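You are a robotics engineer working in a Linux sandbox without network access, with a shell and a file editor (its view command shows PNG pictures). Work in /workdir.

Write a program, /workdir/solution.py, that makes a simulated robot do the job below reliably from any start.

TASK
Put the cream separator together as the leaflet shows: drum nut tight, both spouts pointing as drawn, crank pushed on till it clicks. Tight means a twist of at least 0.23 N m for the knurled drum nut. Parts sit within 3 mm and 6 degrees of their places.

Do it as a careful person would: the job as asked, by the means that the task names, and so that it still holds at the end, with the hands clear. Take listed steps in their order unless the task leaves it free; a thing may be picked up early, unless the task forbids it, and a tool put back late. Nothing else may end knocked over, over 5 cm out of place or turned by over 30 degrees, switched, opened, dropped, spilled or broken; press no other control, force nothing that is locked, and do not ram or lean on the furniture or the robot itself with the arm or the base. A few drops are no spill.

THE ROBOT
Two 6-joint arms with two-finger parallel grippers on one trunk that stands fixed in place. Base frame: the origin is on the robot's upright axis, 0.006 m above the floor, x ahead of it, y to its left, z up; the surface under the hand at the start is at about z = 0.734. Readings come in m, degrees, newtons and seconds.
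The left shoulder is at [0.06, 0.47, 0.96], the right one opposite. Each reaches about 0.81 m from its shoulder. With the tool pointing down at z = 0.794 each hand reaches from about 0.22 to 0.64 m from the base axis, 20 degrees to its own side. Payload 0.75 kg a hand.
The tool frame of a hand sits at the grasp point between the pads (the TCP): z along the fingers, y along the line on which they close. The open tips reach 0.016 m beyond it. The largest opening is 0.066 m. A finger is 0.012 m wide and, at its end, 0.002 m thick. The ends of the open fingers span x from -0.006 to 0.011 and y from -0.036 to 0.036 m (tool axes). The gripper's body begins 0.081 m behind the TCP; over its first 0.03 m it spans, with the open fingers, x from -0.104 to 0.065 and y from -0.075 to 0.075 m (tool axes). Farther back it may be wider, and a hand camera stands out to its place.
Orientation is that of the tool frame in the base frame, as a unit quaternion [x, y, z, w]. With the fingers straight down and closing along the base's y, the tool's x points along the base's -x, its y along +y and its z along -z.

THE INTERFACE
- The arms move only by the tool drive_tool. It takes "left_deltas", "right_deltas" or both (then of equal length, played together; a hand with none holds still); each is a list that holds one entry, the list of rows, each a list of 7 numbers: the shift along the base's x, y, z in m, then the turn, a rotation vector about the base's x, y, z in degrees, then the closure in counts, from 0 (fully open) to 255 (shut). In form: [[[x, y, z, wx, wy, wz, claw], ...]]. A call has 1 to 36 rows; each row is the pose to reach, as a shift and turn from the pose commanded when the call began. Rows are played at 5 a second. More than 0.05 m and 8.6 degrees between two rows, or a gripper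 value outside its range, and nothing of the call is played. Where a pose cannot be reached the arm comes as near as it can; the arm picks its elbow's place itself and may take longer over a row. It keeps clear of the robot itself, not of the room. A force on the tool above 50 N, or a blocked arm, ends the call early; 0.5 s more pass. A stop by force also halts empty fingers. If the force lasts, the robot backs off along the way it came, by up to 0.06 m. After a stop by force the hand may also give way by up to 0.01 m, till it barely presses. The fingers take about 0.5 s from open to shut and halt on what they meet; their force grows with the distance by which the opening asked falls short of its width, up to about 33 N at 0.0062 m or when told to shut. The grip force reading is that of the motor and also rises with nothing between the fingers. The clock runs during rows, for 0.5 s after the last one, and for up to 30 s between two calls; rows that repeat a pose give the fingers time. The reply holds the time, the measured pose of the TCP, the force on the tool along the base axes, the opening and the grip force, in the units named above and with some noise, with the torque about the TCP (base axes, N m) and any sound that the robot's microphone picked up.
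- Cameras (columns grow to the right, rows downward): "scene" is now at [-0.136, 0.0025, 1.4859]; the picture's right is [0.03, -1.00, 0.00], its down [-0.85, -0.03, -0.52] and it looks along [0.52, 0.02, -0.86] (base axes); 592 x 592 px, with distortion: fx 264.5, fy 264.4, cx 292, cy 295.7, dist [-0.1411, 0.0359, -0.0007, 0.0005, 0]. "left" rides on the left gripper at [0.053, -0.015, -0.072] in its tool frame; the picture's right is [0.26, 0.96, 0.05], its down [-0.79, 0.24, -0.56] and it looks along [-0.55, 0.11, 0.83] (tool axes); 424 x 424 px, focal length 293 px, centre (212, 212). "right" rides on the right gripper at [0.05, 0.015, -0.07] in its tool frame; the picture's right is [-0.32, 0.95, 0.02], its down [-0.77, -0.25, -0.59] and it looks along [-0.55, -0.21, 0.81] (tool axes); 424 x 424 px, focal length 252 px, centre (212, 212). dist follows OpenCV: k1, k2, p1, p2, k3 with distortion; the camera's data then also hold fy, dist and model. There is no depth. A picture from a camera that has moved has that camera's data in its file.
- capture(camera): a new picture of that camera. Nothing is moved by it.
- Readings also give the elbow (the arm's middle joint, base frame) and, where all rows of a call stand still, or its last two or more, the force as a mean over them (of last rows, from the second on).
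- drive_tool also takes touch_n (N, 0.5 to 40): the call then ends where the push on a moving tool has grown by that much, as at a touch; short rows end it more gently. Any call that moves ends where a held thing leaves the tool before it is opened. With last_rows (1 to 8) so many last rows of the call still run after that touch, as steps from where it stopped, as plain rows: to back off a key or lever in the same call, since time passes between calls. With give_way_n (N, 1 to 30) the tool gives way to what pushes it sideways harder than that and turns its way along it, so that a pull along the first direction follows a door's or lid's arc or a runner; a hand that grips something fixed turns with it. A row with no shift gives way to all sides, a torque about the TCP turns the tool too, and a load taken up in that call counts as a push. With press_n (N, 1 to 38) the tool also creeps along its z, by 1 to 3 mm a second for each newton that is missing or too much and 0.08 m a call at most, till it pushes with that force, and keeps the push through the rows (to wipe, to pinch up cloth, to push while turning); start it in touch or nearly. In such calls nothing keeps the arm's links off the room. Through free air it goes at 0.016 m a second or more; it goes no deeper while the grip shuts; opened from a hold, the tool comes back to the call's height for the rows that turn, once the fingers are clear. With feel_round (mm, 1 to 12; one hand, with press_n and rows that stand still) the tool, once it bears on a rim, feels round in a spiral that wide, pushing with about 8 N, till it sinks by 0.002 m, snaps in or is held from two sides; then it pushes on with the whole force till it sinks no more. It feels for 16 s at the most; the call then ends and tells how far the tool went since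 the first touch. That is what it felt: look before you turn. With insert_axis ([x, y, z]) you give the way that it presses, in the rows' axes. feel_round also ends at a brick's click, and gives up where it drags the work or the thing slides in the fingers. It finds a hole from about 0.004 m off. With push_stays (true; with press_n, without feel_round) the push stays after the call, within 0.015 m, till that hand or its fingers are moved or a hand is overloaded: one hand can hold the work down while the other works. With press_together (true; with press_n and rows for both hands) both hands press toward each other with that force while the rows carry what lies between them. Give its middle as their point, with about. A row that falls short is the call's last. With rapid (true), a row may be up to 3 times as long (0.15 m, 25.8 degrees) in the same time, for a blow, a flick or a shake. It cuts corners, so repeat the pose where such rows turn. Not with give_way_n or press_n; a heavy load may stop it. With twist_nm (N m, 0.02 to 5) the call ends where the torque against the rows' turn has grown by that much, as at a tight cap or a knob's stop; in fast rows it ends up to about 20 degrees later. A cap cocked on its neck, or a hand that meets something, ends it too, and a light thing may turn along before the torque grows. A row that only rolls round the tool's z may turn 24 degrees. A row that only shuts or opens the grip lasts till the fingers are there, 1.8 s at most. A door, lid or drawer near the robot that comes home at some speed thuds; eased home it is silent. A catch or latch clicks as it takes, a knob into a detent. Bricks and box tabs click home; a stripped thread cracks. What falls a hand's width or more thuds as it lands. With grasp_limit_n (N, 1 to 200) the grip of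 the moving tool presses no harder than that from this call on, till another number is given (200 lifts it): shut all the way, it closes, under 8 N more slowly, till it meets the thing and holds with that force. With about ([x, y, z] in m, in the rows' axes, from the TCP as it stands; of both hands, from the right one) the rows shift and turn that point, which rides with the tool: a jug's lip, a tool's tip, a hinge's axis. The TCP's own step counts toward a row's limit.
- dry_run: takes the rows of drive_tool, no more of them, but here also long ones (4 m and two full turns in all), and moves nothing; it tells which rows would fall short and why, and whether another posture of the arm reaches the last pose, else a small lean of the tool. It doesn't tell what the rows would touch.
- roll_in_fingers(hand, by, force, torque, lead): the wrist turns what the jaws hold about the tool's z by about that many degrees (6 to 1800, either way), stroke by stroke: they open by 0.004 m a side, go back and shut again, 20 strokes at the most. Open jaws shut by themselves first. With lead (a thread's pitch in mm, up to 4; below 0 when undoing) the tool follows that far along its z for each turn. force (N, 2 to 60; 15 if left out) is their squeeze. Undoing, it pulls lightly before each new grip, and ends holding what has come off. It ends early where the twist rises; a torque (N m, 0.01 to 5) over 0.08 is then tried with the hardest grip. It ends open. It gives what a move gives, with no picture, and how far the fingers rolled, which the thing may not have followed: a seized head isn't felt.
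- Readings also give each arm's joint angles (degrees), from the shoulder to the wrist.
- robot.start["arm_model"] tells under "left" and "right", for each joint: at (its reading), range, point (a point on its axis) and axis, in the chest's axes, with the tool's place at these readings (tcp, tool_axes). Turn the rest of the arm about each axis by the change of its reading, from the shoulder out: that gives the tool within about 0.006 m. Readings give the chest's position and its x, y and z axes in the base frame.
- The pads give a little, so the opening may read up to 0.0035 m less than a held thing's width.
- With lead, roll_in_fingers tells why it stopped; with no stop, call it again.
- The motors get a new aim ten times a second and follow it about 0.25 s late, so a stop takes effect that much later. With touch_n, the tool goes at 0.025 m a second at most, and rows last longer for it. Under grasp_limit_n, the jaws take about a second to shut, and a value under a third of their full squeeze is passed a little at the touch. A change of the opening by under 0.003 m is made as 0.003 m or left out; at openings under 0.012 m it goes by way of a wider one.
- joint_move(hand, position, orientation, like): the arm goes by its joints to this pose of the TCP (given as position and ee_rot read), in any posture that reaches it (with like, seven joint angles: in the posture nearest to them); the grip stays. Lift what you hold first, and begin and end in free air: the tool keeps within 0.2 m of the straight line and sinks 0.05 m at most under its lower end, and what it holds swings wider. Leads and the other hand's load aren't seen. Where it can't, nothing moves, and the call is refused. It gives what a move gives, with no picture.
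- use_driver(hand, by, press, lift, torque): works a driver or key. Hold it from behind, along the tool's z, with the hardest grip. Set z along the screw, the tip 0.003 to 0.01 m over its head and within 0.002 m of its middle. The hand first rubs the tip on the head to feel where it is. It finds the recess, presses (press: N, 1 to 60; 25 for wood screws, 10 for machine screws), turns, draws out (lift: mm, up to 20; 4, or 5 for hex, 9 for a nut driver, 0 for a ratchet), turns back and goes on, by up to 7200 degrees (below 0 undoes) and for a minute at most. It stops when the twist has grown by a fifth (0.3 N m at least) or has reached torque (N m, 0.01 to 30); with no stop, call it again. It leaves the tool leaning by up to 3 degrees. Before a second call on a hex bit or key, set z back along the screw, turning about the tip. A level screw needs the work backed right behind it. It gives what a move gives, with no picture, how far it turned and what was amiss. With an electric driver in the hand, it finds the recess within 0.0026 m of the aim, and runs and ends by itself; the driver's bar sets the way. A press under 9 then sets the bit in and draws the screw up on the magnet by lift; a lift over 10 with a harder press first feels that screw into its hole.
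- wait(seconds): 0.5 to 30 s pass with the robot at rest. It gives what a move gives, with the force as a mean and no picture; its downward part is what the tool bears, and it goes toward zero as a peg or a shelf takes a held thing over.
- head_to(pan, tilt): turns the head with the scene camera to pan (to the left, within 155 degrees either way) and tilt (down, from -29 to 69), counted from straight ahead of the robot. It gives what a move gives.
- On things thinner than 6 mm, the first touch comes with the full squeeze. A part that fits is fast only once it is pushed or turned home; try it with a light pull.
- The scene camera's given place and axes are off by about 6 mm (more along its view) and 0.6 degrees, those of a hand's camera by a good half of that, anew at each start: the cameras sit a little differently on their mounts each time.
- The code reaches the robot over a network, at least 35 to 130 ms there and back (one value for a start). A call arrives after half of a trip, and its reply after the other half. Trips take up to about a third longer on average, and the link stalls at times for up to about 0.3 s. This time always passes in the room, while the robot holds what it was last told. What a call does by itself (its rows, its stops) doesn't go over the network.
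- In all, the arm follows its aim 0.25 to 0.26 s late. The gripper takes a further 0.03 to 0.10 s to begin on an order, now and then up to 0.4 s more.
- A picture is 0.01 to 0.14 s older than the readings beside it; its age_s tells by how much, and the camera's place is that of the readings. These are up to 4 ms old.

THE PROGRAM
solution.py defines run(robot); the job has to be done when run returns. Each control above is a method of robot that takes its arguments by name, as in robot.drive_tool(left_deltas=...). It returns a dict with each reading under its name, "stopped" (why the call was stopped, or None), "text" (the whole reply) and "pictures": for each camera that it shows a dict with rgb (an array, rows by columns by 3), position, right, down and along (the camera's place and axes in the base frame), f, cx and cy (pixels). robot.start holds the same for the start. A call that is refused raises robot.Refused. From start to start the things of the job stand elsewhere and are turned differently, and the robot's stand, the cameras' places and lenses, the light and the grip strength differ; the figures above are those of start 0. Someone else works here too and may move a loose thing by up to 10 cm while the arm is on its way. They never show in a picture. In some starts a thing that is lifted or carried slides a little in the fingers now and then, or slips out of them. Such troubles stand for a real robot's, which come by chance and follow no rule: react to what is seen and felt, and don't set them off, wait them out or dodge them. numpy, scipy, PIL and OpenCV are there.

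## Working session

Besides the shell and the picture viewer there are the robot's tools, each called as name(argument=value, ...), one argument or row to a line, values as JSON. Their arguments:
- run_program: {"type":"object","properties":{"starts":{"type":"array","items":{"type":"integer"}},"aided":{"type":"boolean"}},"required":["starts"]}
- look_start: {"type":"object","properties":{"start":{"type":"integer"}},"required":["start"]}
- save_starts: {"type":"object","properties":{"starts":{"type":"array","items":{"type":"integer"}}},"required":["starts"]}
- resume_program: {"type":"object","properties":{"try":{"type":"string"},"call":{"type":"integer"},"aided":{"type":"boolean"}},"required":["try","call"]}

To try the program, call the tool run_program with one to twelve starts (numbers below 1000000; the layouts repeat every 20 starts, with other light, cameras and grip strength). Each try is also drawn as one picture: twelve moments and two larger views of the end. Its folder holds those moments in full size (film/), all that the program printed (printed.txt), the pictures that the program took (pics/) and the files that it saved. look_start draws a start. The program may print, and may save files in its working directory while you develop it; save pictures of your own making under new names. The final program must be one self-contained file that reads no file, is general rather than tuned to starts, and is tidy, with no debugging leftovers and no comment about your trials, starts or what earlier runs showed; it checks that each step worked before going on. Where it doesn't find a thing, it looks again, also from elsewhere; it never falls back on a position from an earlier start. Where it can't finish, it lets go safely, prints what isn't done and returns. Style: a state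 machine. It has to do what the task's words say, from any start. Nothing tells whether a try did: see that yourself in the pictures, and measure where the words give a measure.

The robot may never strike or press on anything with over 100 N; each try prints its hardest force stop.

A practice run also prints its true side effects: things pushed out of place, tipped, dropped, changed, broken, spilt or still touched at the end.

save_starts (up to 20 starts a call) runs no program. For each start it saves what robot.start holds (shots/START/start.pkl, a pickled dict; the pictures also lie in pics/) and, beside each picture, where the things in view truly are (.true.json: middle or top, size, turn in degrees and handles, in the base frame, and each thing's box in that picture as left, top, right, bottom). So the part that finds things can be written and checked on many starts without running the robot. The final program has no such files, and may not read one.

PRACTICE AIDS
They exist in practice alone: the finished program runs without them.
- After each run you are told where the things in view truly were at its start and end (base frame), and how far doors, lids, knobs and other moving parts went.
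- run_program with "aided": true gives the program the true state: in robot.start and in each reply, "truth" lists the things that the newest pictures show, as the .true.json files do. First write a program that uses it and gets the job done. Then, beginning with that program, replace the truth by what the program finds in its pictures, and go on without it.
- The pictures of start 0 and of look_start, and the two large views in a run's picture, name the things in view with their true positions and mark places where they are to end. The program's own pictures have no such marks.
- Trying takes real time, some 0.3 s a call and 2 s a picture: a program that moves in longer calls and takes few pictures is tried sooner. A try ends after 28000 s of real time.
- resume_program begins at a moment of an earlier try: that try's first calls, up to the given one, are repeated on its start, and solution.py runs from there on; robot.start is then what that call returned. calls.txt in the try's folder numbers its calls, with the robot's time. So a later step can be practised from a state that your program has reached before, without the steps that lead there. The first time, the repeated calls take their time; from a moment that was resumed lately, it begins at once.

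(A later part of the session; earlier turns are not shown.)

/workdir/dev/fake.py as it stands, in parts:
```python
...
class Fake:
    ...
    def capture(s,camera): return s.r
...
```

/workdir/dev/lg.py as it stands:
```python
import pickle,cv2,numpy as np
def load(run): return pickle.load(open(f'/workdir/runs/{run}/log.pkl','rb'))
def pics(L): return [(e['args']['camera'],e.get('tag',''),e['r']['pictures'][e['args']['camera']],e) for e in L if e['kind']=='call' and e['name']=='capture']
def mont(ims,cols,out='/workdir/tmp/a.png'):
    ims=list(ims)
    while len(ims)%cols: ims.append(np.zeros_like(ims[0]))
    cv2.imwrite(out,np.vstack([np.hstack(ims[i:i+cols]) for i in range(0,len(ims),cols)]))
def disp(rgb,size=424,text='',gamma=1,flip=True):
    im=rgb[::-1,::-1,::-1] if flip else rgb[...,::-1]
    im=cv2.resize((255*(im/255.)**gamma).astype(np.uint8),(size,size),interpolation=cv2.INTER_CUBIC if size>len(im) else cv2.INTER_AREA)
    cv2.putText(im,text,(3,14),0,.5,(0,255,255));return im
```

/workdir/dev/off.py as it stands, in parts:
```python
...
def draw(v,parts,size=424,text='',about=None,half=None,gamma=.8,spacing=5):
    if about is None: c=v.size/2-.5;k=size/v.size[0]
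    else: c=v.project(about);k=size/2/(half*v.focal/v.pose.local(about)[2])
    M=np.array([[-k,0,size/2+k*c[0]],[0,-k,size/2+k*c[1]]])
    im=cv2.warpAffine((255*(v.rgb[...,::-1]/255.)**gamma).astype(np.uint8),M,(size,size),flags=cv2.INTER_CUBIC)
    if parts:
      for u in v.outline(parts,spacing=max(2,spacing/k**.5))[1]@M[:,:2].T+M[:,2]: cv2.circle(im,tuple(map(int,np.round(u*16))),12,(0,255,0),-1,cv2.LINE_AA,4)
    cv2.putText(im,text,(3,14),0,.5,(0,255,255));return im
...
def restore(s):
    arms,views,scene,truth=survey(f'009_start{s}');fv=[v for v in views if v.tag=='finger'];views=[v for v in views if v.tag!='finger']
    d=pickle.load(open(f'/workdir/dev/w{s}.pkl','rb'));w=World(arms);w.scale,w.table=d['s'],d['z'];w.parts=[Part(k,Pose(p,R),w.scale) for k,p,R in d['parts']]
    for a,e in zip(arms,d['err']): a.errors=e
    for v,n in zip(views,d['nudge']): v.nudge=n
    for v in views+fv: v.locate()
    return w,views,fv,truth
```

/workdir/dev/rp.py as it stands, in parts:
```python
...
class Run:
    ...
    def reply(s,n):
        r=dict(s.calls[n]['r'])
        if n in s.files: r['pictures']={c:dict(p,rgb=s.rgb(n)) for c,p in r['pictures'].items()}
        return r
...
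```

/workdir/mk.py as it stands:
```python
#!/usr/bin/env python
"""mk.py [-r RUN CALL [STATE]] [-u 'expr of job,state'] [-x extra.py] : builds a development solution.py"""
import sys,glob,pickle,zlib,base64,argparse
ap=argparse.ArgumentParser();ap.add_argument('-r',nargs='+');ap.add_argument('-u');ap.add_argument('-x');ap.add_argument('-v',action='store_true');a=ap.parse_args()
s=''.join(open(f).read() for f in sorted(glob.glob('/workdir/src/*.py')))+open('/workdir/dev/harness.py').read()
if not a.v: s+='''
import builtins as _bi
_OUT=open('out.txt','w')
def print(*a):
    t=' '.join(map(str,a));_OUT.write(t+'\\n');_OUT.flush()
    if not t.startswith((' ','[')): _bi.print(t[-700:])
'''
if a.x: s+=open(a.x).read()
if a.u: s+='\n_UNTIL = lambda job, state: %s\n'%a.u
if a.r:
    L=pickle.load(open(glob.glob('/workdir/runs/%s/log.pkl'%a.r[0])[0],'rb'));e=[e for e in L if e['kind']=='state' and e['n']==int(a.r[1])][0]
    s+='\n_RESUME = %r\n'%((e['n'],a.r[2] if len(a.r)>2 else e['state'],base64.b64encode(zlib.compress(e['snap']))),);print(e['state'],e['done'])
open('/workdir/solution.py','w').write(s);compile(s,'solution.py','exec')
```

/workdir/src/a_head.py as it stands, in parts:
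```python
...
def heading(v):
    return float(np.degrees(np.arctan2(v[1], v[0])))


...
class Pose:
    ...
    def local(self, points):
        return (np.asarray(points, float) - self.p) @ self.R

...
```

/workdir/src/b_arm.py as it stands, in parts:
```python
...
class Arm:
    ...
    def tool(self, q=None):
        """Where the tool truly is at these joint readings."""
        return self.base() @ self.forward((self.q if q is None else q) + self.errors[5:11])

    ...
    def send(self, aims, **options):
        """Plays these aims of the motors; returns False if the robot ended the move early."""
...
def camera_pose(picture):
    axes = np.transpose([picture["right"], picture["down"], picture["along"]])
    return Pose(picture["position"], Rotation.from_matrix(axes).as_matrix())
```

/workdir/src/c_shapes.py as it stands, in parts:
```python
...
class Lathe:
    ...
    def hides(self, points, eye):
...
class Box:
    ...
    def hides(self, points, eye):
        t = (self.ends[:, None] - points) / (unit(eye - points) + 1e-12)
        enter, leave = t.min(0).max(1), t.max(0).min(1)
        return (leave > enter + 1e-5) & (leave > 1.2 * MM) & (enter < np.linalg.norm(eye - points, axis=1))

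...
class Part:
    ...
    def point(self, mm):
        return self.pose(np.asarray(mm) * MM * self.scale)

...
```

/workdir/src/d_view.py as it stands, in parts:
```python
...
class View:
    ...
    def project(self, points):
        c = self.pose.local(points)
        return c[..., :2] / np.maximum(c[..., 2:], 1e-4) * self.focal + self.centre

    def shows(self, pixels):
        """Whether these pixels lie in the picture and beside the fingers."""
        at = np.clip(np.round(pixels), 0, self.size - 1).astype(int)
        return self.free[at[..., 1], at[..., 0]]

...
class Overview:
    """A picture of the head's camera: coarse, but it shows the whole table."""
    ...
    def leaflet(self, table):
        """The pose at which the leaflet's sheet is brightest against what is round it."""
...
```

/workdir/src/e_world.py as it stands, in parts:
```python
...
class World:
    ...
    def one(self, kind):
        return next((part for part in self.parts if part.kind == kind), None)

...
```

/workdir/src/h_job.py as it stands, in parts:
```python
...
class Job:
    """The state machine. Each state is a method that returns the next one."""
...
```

View /workdir/tmp/a.png

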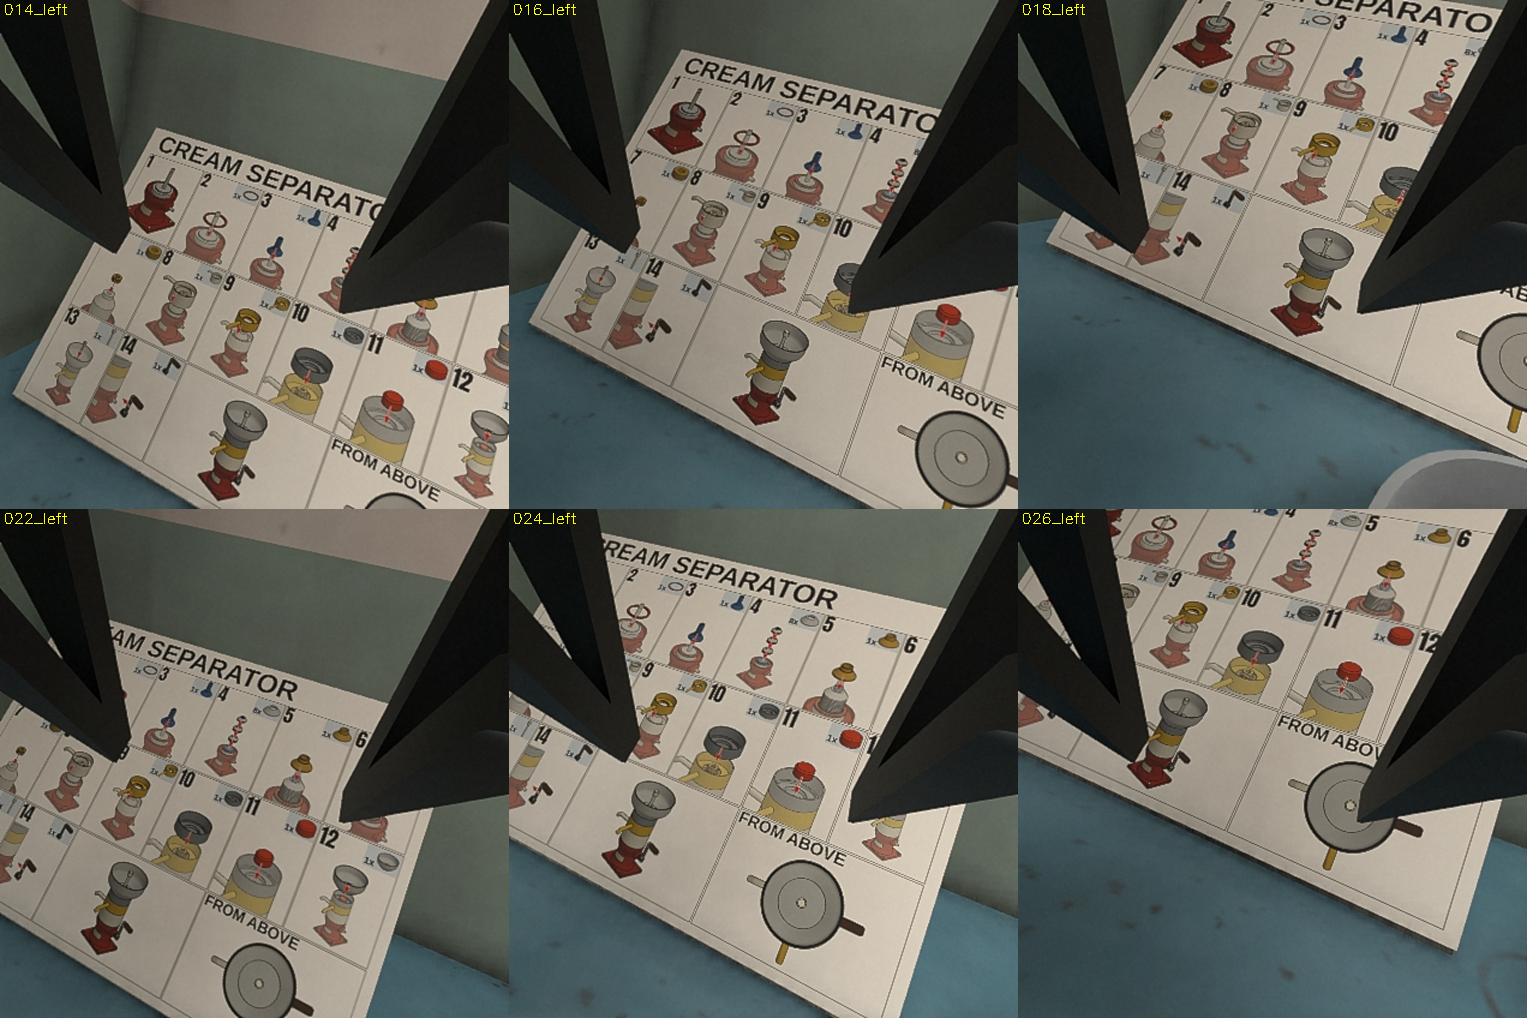

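```bash
cd /workdir/dev && python - <<'E'
from rp import *
ims=[]
for n in('016','018','026'):
    d=json.load(open(f'/workdir/runs/003_start0/pics/{n}_left.json'));im=cv2.imread(f'/workdir/runs/003_start0/pics/{n}_left.png')
    cam=camera_pose(d)
    if n=='016':
        s=json.load(open('/workdir/runs/003_start0/pics/000_scene.json'));s['rgb']=cv2.imread('/workdir/runs/003_start0/pics/000_scene.png')[...,::-1]
        L=Overview(s).leaflet(.7344);print(L.p,heading(L.R[:,0]))
    px={'016':(424-(775-509)/1.2,424-360/1.2),'018':(424-(1315-1018)/1.2,424-270/1.2),'026':(424-(1175-1018)/1.2,424-(730-509)/1.2)}[n]
    ray=cam.R@np.array([(px[0]-212)/d['f'],(px[1]-212)/d['f'],1]);t=((L.p-cam.p)@L.R[:,0])/(ray@L.R[:,0]);c=cam.p+t*ray
    r,u=np.meshgrid(np.arange(-25,25,.1),-np.arange(-35,55,.1))
    P=c+(-r[...,None]*L.R[:,1]+u[...,None]*L.R[:,2])*1e-3;q=cam.local(P);uv=q[...,:2]/q[...,2:]*d['f']+211.5
    ims.append(cv2.remap(im,uv.astype(np.float32),None,cv2.INTER_LANCZOS4))
cv2.imwrite('/workdir/tmp/a.png',np.clip(np.hstack(ims)*1.3,0,255))
E
```

```text
[0.4 0.2 0.7] -17.999999999982[ WARN:0@5.035] global loadsave.cpp:1063 imwrite_ Unsupported depth image for selected encoder is fallbacked to CV_8U.
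```

View /workdir/tmp/a.png

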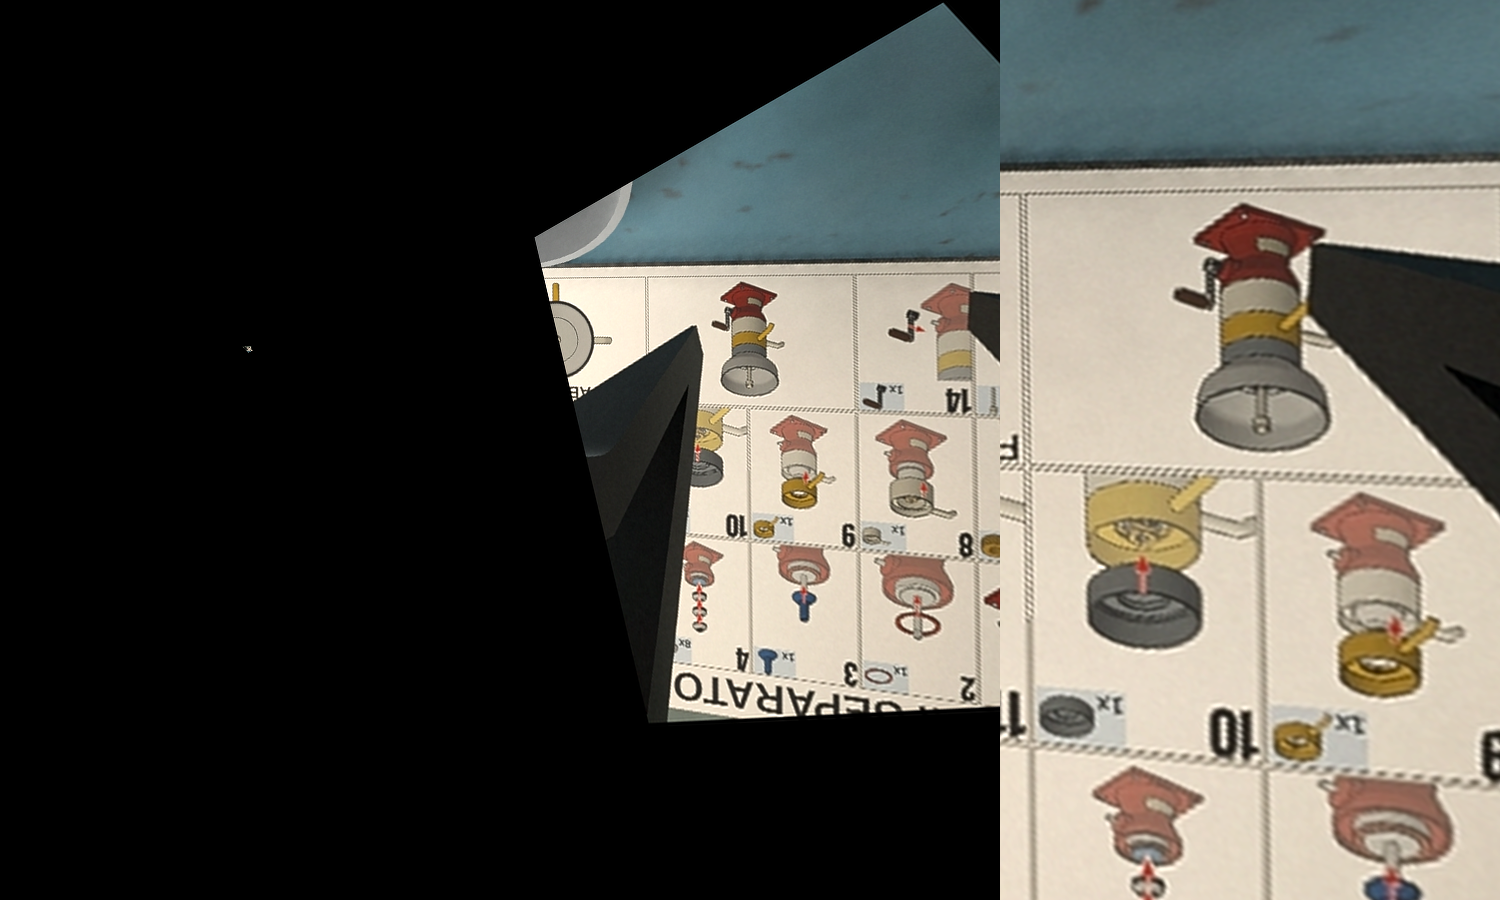

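```bash
cd /workdir/dev && python - <<'E'
import cv2,numpy as np
ims=[]
for n,px,a in(('016',(424-(780-509)/1.2,424-355/1.2),200),('018',(424-(1320-1018)/1.2,424-265/1.2),200),('026',(424-(1178-1018)/1.2,424-(726-509)/1.2),207)):
    im=cv2.imread(f'/workdir/runs/003_start0/pics/{n}_left.png')
    M=cv2.getRotationMatrix2D(px,a,10);M[:,2]+=np.array([260,400])-px
    ims.append(cv2.warpAffine(im,M,(520,800),flags=cv2.INTER_LANCZOS4))
cv2.imwrite('/workdir/tmp/a.png',np.clip(np.hstack(ims)*1.3,0,255).astype(np.uint8))
E
```

```text
(no output)
```

View /workdir/tmp/a.png

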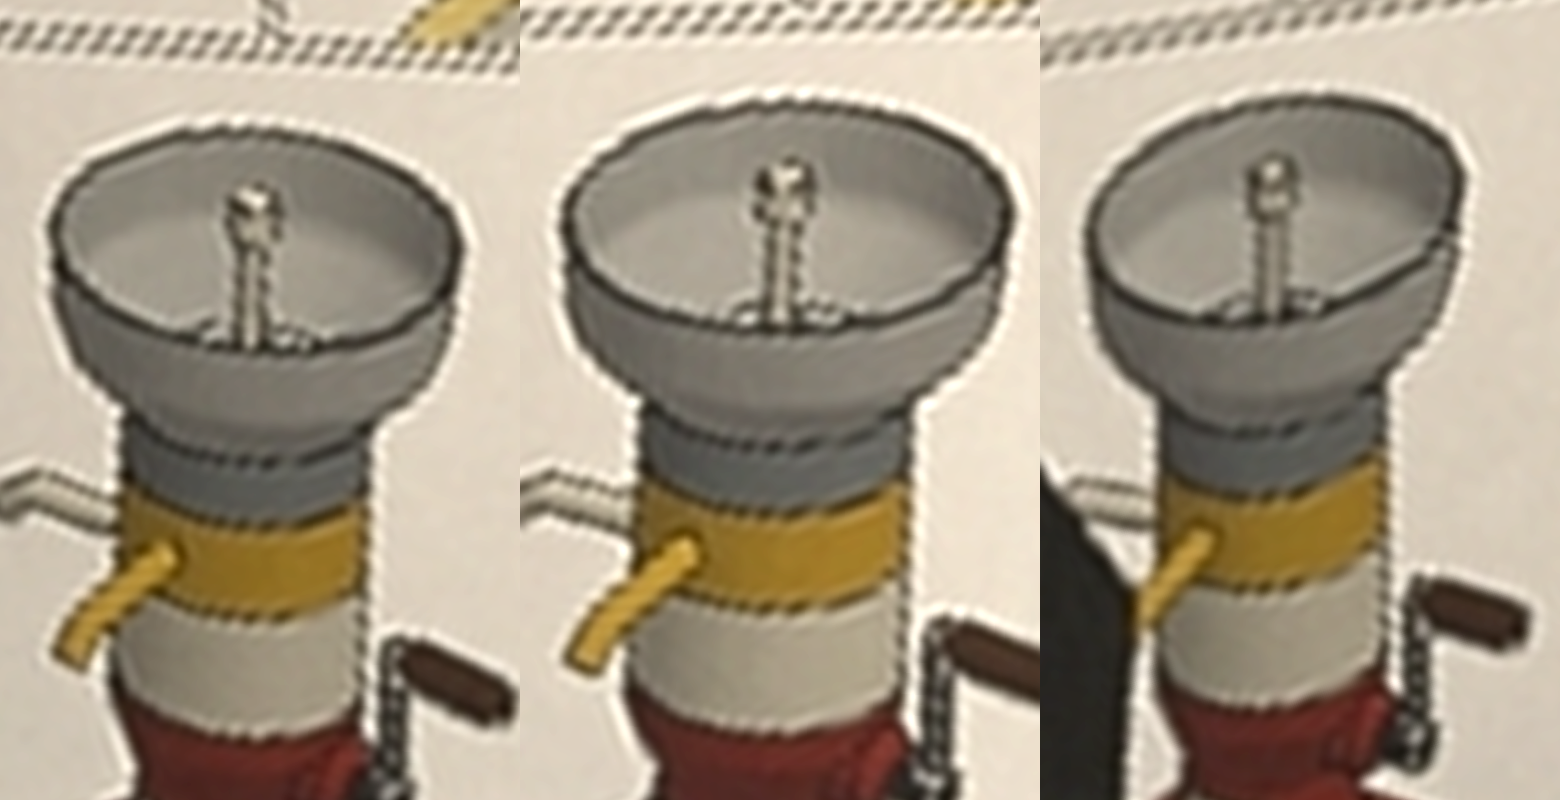

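```bash
cd /workdir && cat > dev/x_plug.py <<'E'

def _exp(job):
    arm=job.arm;r=job.robot
    def show(t):
        rep=r.capture(camera='right')
        print(t,[ (x['centre'],x['tilt']) for x in rep.get('truth',[]) if x['name']=='white tap plug'],'tool',(arm.tool().p*1e3).round(1),'F',arm.reply[arm.side+'_force'],arm.reply['text'].split('time_s')[0][:200])
    show('before')
    for n in (6,12,20,30):
        arm.send([arm.aim]*10,press_n=n,insert_axis=[0,0,-1]);show(n)
    arm.send([arm.aim]*4,press_n=20,insert_axis=[0,0,-1],feel_round=3);show('feel')
    return None
Job.exp=_exp
E
./mk.py -r 022_start5 821 exp -x dev/x_plug.py
```

```text
release 18
```

resume_program(
  try="022_start5",
  call=821,
  aided=true,
)

```text
start 5: the program ran to its end; ended at 1627 s after 11 calls; force stops 0; side effects: sep plug is still touched; picture: runs/023_start5/film.png
truly, at the start (base frame, m): rubber sealing ring middle [0.453, -0.168, 0.753], turned -100.0 degrees; disc carrier middle [0.322, 0.101, 0.77], turned 7.0 degrees; cone disc middle [0.234, 0.454, 0.77], turned -55.0 degrees; cone disc middle [0.256, 0.375, 0.77], turned 20.0 degrees; cone disc middle [0.278, 0.295, 0.77], turned 130.0 degrees; cone disc middle [0.299, 0.216, 0.77], turned 59.0 degrees; cone disc middle [0.314, 0.476, 0.77], turned 16.0 degrees; cone disc middle [0.335, 0.397, 0.77], turned 66.0 degrees; cone disc middle [0.357, 0.317, 0.77], turned -83.0 degrees; cone disc middle [0.379, 0.238, 0.77], turned -179.0 degrees; brass top disc middle [0.295, 0.572, 0.753], turned 173.0 degrees; drum cover middle [0.366, 0.01, 0.776], turned -97.0 degrees; white milk spout middle [0.622, 0.122, 0.772], turned 31.0 degrees; yellow cream spout middle [0.609, -0.09, 0.765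], turned 113.0 degrees; float chamber middle [0.507, 0.403, 0.759], turned -20.0 degrees; red float middle [0.434, -0.026, 0.751], turned 64.0 degrees
truly, at the end (base frame, m): white milk spout middle [0.454, 0.123, 0.883], turned -175.0 degrees; yellow cream spout middle [0.417, 0.078, 0.937], turned -84.0 degrees; float chamber middle [0.456, 0.083, 0.977], turned -74.0 degrees; red float middle [0.455, 0.083, 0.973], turned 11.0 degrees; milk tank middle [0.455, 0.083, 1.034], turned 24.0 degrees; white tap plug middle [0.455, 0.085, 1.05], turned 166.0 degrees; crank handle middle [0.454, -0.328, 0.75], turned 156.0 degrees; ring rest middle [0.449, -0.168, 0.745], turned -93.0 degrees; plug holder middle [0.286, -0.147, 0.756], turned -92.0 degrees
before [([0.457, 0.084, 1.062], 1)] tool [ 454.1   88.1 1110.2] F [12.5, -9.3, 8.5] 
6 [([0.456, 0.084, 1.053], 2)] tool [ 453.2   88.2 1101.3] F [9.7, -7.4, 8.1] 
12 [([0.456, 0.085, 1.05], 4)] tool [ 451.8   89.8 1097.3] F [4.8, -5.4, 16.9] 
20 [([0.456, 0.084, 1.05], 3)] tool [ 451.7   89.7 1097.1] F [6.2, -6.3, 27.1] 
30 [([0.457, 0.083, 1.05], 1)] tool [ 453.9   87.7 1096.3] F [9.4, -8.0, 37.2] 
feel [([0.455, 0.085, 1.05], 2)] tool [ 452.7   89.8 1095.2] F [-6.2, 4.9, 7.2] 
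wall 89 cpu 0 calls 832
```

```bash
cd /workdir && grep '>>' runs/023_start5/out.txt | cut -c1-400
cat crop.py | head -30; cd dev; python - <<'E'
import json,glob,numpy as np
for s in range(20):
    d=json.load(open(f'/workdir/shots/{s}/pics/000_scene.true.json'))
    if s==0: print(type(d), d.keys() if isinstance(d,dict) else '')
    L=d if isinstance(d,list) else [v for v in d.values() if isinstance(v,list)][0]
    print(s,[(t['name'][:5],t['centre'][:2],t['yaw']) for t in L if any(k in t['name'] for k in('crank','separ','body'))])
E
```

```text
   [831] >> the left tool went since the first touch: [-0.001, 0.002, -0.0014]
import sys,pickle,cv2,numpy as np
# crop.py run cols size  idx,x,y,half ...   (x,y in rotated picture coords)
LOG=pickle.load(open(f'{sys.argv[1]}/log.pkl','rb'));cols=int(sys.argv[2]);S=int(sys.argv[3])
P=[e for e in LOG if e['kind']=='pic'];ims=[]
for a in sys.argv[4:]:
    i,x,y,h=map(int,a.split(','));e=P[i]
    im=e['pic']['rgb'][::-1,::-1,::-1] if e['side']!='scene' else e['pic']['rgb'][...,::-1]
    im=cv2.getRectSubPix(np.ascontiguousarray(im),(2*h,2*h),(x-.5,y-.5))
    im=(255*(im/255.)**0.75).astype(np.uint8)
    im=cv2.resize(im,(S,S),interpolation=cv2.INTER_CUBIC)
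    cv2.putText(im,a,(3,14),0,0.5,(0,255,255),1); ims.append(im)
while len(ims)%cols: ims.append(np.zeros_like(ims[0]))
cv2.imwrite('tmp/a.png',np.vstack([np.hstack(ims[i:i+cols]) for i in range(0,len(ims),cols)]))
<class 'dict'> dict_keys(['time_s', 'things'])
0 []
1 []
2 []
3 []
4 []
5 []
6 []
7 []
8 []
9 []
10 []
11 []
12 []
13 []
14 []
15 []
16 []
17 []
18 []
19 []
```

```bash
cd /workdir/dev; cat off.py | head -40; python - <<'E'
import json,glob,numpy as np
d=json.load(open(f'/workdir/shots/0/pics/000_scene.true.json'));print([t['name'] for t in d['things']])
from rp import *
import off
E
```

```text
import sys,glob,time,json,os
os.environ['OPENBLAS_NUM_THREADS']='1'
from lg import *
def note(**k): pass
for _f in sorted(glob.glob('/workdir/src/*.py')): exec(compile(open(_f).read(),_f,'exec'))
np.set_printoptions(linewidth=200,suppress=True,precision=2)
NAMES={'rubber sealing ring':'ring','disc carrier':'carrier','cone disc':'disc','brass top disc':'top disc','drum cover':'cover','white milk spout':'milk spout','yellow cream spout':'cream spout','float chamber':'chamber','red float':'float','milk tank':'tank'}
class Stub:
    def __init__(s,st): s.start=st
def survey(run):
    L=load(run);R=Stub(L[0]['r']);arms=[Arm(R,s) for s in('left','right')];views=[];truth={}
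    for side,tag,p,e in pics(L):
        for t in e['r'].get('truth',[]): truth[t['name'],tuple(t['centre'])]=t
        if side=='scene': scene=p;continue
        a=arms[side=='right'];a.opening=e['opening'][side];a.q=np.zeros(6);v=View(a,p);v.tag=tag;views.append(v)
    for a in arms:
        vs=[v for v in views if v.arm is a and v.tag!='finger']
        if vs[0].free is not None: continue
        m=np.percentile(np.array([v.rgb.max(2) for v in vs]),75,axis=0)<70
        m=cv2.dilate(m.astype(np.uint8),np.ones((7,7)))==0;m[:3]=m[-3:]=0;m[:,:3]=m[:,-3:]=0
        for v in vs: v.free=m
    return arms,views,scene,list(truth.values())
def guess(p):
    x,y=np.meshgrid(np.arange(.8,.25,-.004),np.arange(.5,-.5,-.004),indexing='ij')
    W=np.dstack([x,y,x*0+.79]).reshape(-1,3);R=np.array([p['right'],p['down'],p['along']])
    uv=cv2.projectPoints((W-p['position'])@R.T,np.zeros(3),np.zeros(3),np.array([[p['f'],0,p['cx']],[0,p.get('fy',p['f']),p['cy']],[0,0,1]]),np.array(p.get('dist',[0]*5),float))[0].reshape(*x.shape,2).astype(np.float32)
    f=cv2.remap(p['rgb'],uv[...,0],uv[...,1],cv2.INTER_LINEAR).astype(np.float32)
    red=np.clip(((f[...,0]-f[...,1])/(f[...,0]+f[...,1]+10)-.15)/.2,0,1)
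    b=cv2.GaussianBlur(red,(0,0),10);i,j=np.unravel_index(b.argmax(),b.shape);return np.array([x[i,j],y[i,j]])
def draw(v,parts,size=424,text='',about=None,half=None,gamma=.8,spacing=5):
    if about is None: c=v.size/2-.5;k=size/v.size[0]
    else: c=v.project(about);k=size/2/(half*v.focal/v.pose.local(about)[2])
    M=np.array([[-k,0,size/2+k*c[0]],[0,-k,size/2+k*c[1]]])
    im=cv2.warpAffine((255*(v.rgb[...,::-1]/255.)**gamma).astype(np.uint8),M,(size,size),flags=cv2.INTER_CUBIC)
    if parts:
      for u in v.outline(parts,spacing=max(2,spacing/k**.5))[1]@M[:,:2].T+M[:,2]: cv2.circle(im,tuple(map(int,np.round(u*16))),12,(0,255,0),-1,cv2.LINE_AA,4)
    cv2.putText(im,text,(3,14),0,.5,(0,255,255));return im
def fmt(e): return 'shift %s tilt %s q %s eye %s %s'%(e[:3]*1e3,np.degrees(e[3:5]),np.degrees(e[5:11]),e[11:14]*1e3,np.degrees(e[14:]))
def restore(s):
    arms,views,scene,truth=survey(f'009_start{s}');fv=[v for v in views if v.tag=='finger'];views=[v for v in views if v.tag!='finger']
['rubber sealing ring', 'disc carrier', 'cone disc', 'cone disc', 'cone disc', 'cone disc', 'cone disc', 'cone disc', 'cone disc', 'cone disc', 'brass top disc', 'drum cover', 'white milk spout', 'yellow cream spout', 'float chamber', 'red float']
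```

```bash
cd /workdir/dev; sed -n 40,60p off.py; cat t9.py; python - <<'E'
from off import *
ims=[]
for s in range(10):
    r=restore(s);w=[x for x in r if isinstance(x,World)][0];views=[x for x in r if isinstance(x,list) and x and isinstance(x[0],View)][0]
    b=w.one('body');c=w.one('crank')
    print(s,'body',b.pose.p[:2].round(3),round(heading(b.pose.R[:,0])),'crank',c.pose.p[:2].round(3),'x',round(heading(c.pose.R[:,0])),'y',round(heading(c.pose.R[:,1])),c.pose.R[2,2].round())
    pt=b.point((0,-80,94.3))
    vs=sorted([v for v in views if v.shows(v.project(pt)) and not b.hides(pt[None]+Z*.007,v.pose.p)[0]],key=lambda v:np.linalg.norm(v.pose.p-pt))
    if vs: ims.append(draw(vs[0],[],300,str(s),pt,.025))
mont(ims,5)
E
```

```text
    arms,views,scene,truth=survey(f'009_start{s}');fv=[v for v in views if v.tag=='finger'];views=[v for v in views if v.tag!='finger']
    d=pickle.load(open(f'/workdir/dev/w{s}.pkl','rb'));w=World(arms);w.scale,w.table=d['s'],d['z'];w.parts=[Part(k,Pose(p,R),w.scale) for k,p,R in d['parts']]
    for a,e in zip(arms,d['err']): a.errors=e
    for v,n in zip(views,d['nudge']): v.nudge=n
    for v in views+fv: v.locate()
    return w,views,fv,truth
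import off
from off import *
rng=np.random.default_rng(1)
for s in map(int,sys.argv[1:]):
    w,views,fv,truth=restore(s);w.parts[0].place='machine';t=time.time();w.add_holders(views)
    w.bench=cv2.convexHull(np.float32([p.pose.p[:2] for p in w.parts]))[:,0]
    sc=survey(f'009_start{s}')[2];lp=Overview(sc).leaflet(w.table);w.parts.append(Part('leaflet',lp,1))
    J=Job.__new__(Job);J.world=w;J.arms=w.arms;J.planner=Planner(w);J.bearings={"milk spout": rng.choice([0,45,90,135,180]), "cream spout":  rng.choice([0,45,90,135,180])};out=[str(list(map(int,J.bearings.values())))]
    for a in w.arms: a.q=a.rest();a.opening=WIDEST
    for J.done,kind in enumerate(STEPS[:-1]):
        part=[p for p in w.parts if p.kind==kind and p.place=='table'][0];seat=J.seat(kind);tg=seat.shifted(Z*J.drop(kind));f=lambda p:'%s%d/%.1f'%(p.arm.side[0],round(angle(p.hold.axis,-Z)*np.sign(-p.hold.R[2,0]+1e-6)),p.cost) if p.arm else 'NONE'
        p=J.planner.transfer(part,part.pose,tg,J.headroom(seat));o=f(p)
        if p.cost>5:
            t0=time.time();r=J.planner.relay(part,tg,J.headroom(seat),p.cost-1);o+='>'+f(r)+'(%.0fs)'%(time.time()-t0)
        if kind!='disc' or p.cost>3:out.append('%s %s'%(kind[:5],o))
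        part.pose=seat;part.place='machine'
    print(s,' '.join(out),'%.0fs'%(time.time()-t))
0 body [0.51 0.05] -6 crank [ 0.38 -0.23] x 173 y 83 -1.0
1 body [0.5  0.06] 5 crank [ 0.44 -0.25] x 168 y 78 -1.0
2 body [0.51 0.05] -13 crank [ 0.36 -0.31] x 112 y 22 -1.0
3 body [0.52 0.03] 2 crank [ 0.49 -0.1 ] x -163 y 107 -1.0
4 body [ 0.52 -0.09] -14 crank [ 0.3  -0.44] x 128 y 38 -1.0
5 body [0.46 0.08] 6 crank [ 0.49 -0.29] x 171 y 81 -1.0
6 body [0.47 0.26] 7 crank [0.43 0.03] x 51 y -39 -1.0
7 body [0.47 0.14] 7 crank [ 0.37 -0.14] x -159 y 111 -1.0
8 body [0.51 0.04] -5 crank [ 0.35 -0.29] x 160 y 70 -1.0
9 body [0.51 0.09] 0 crank [ 0.44 -0.19] x -171 y 99 -1.0
```

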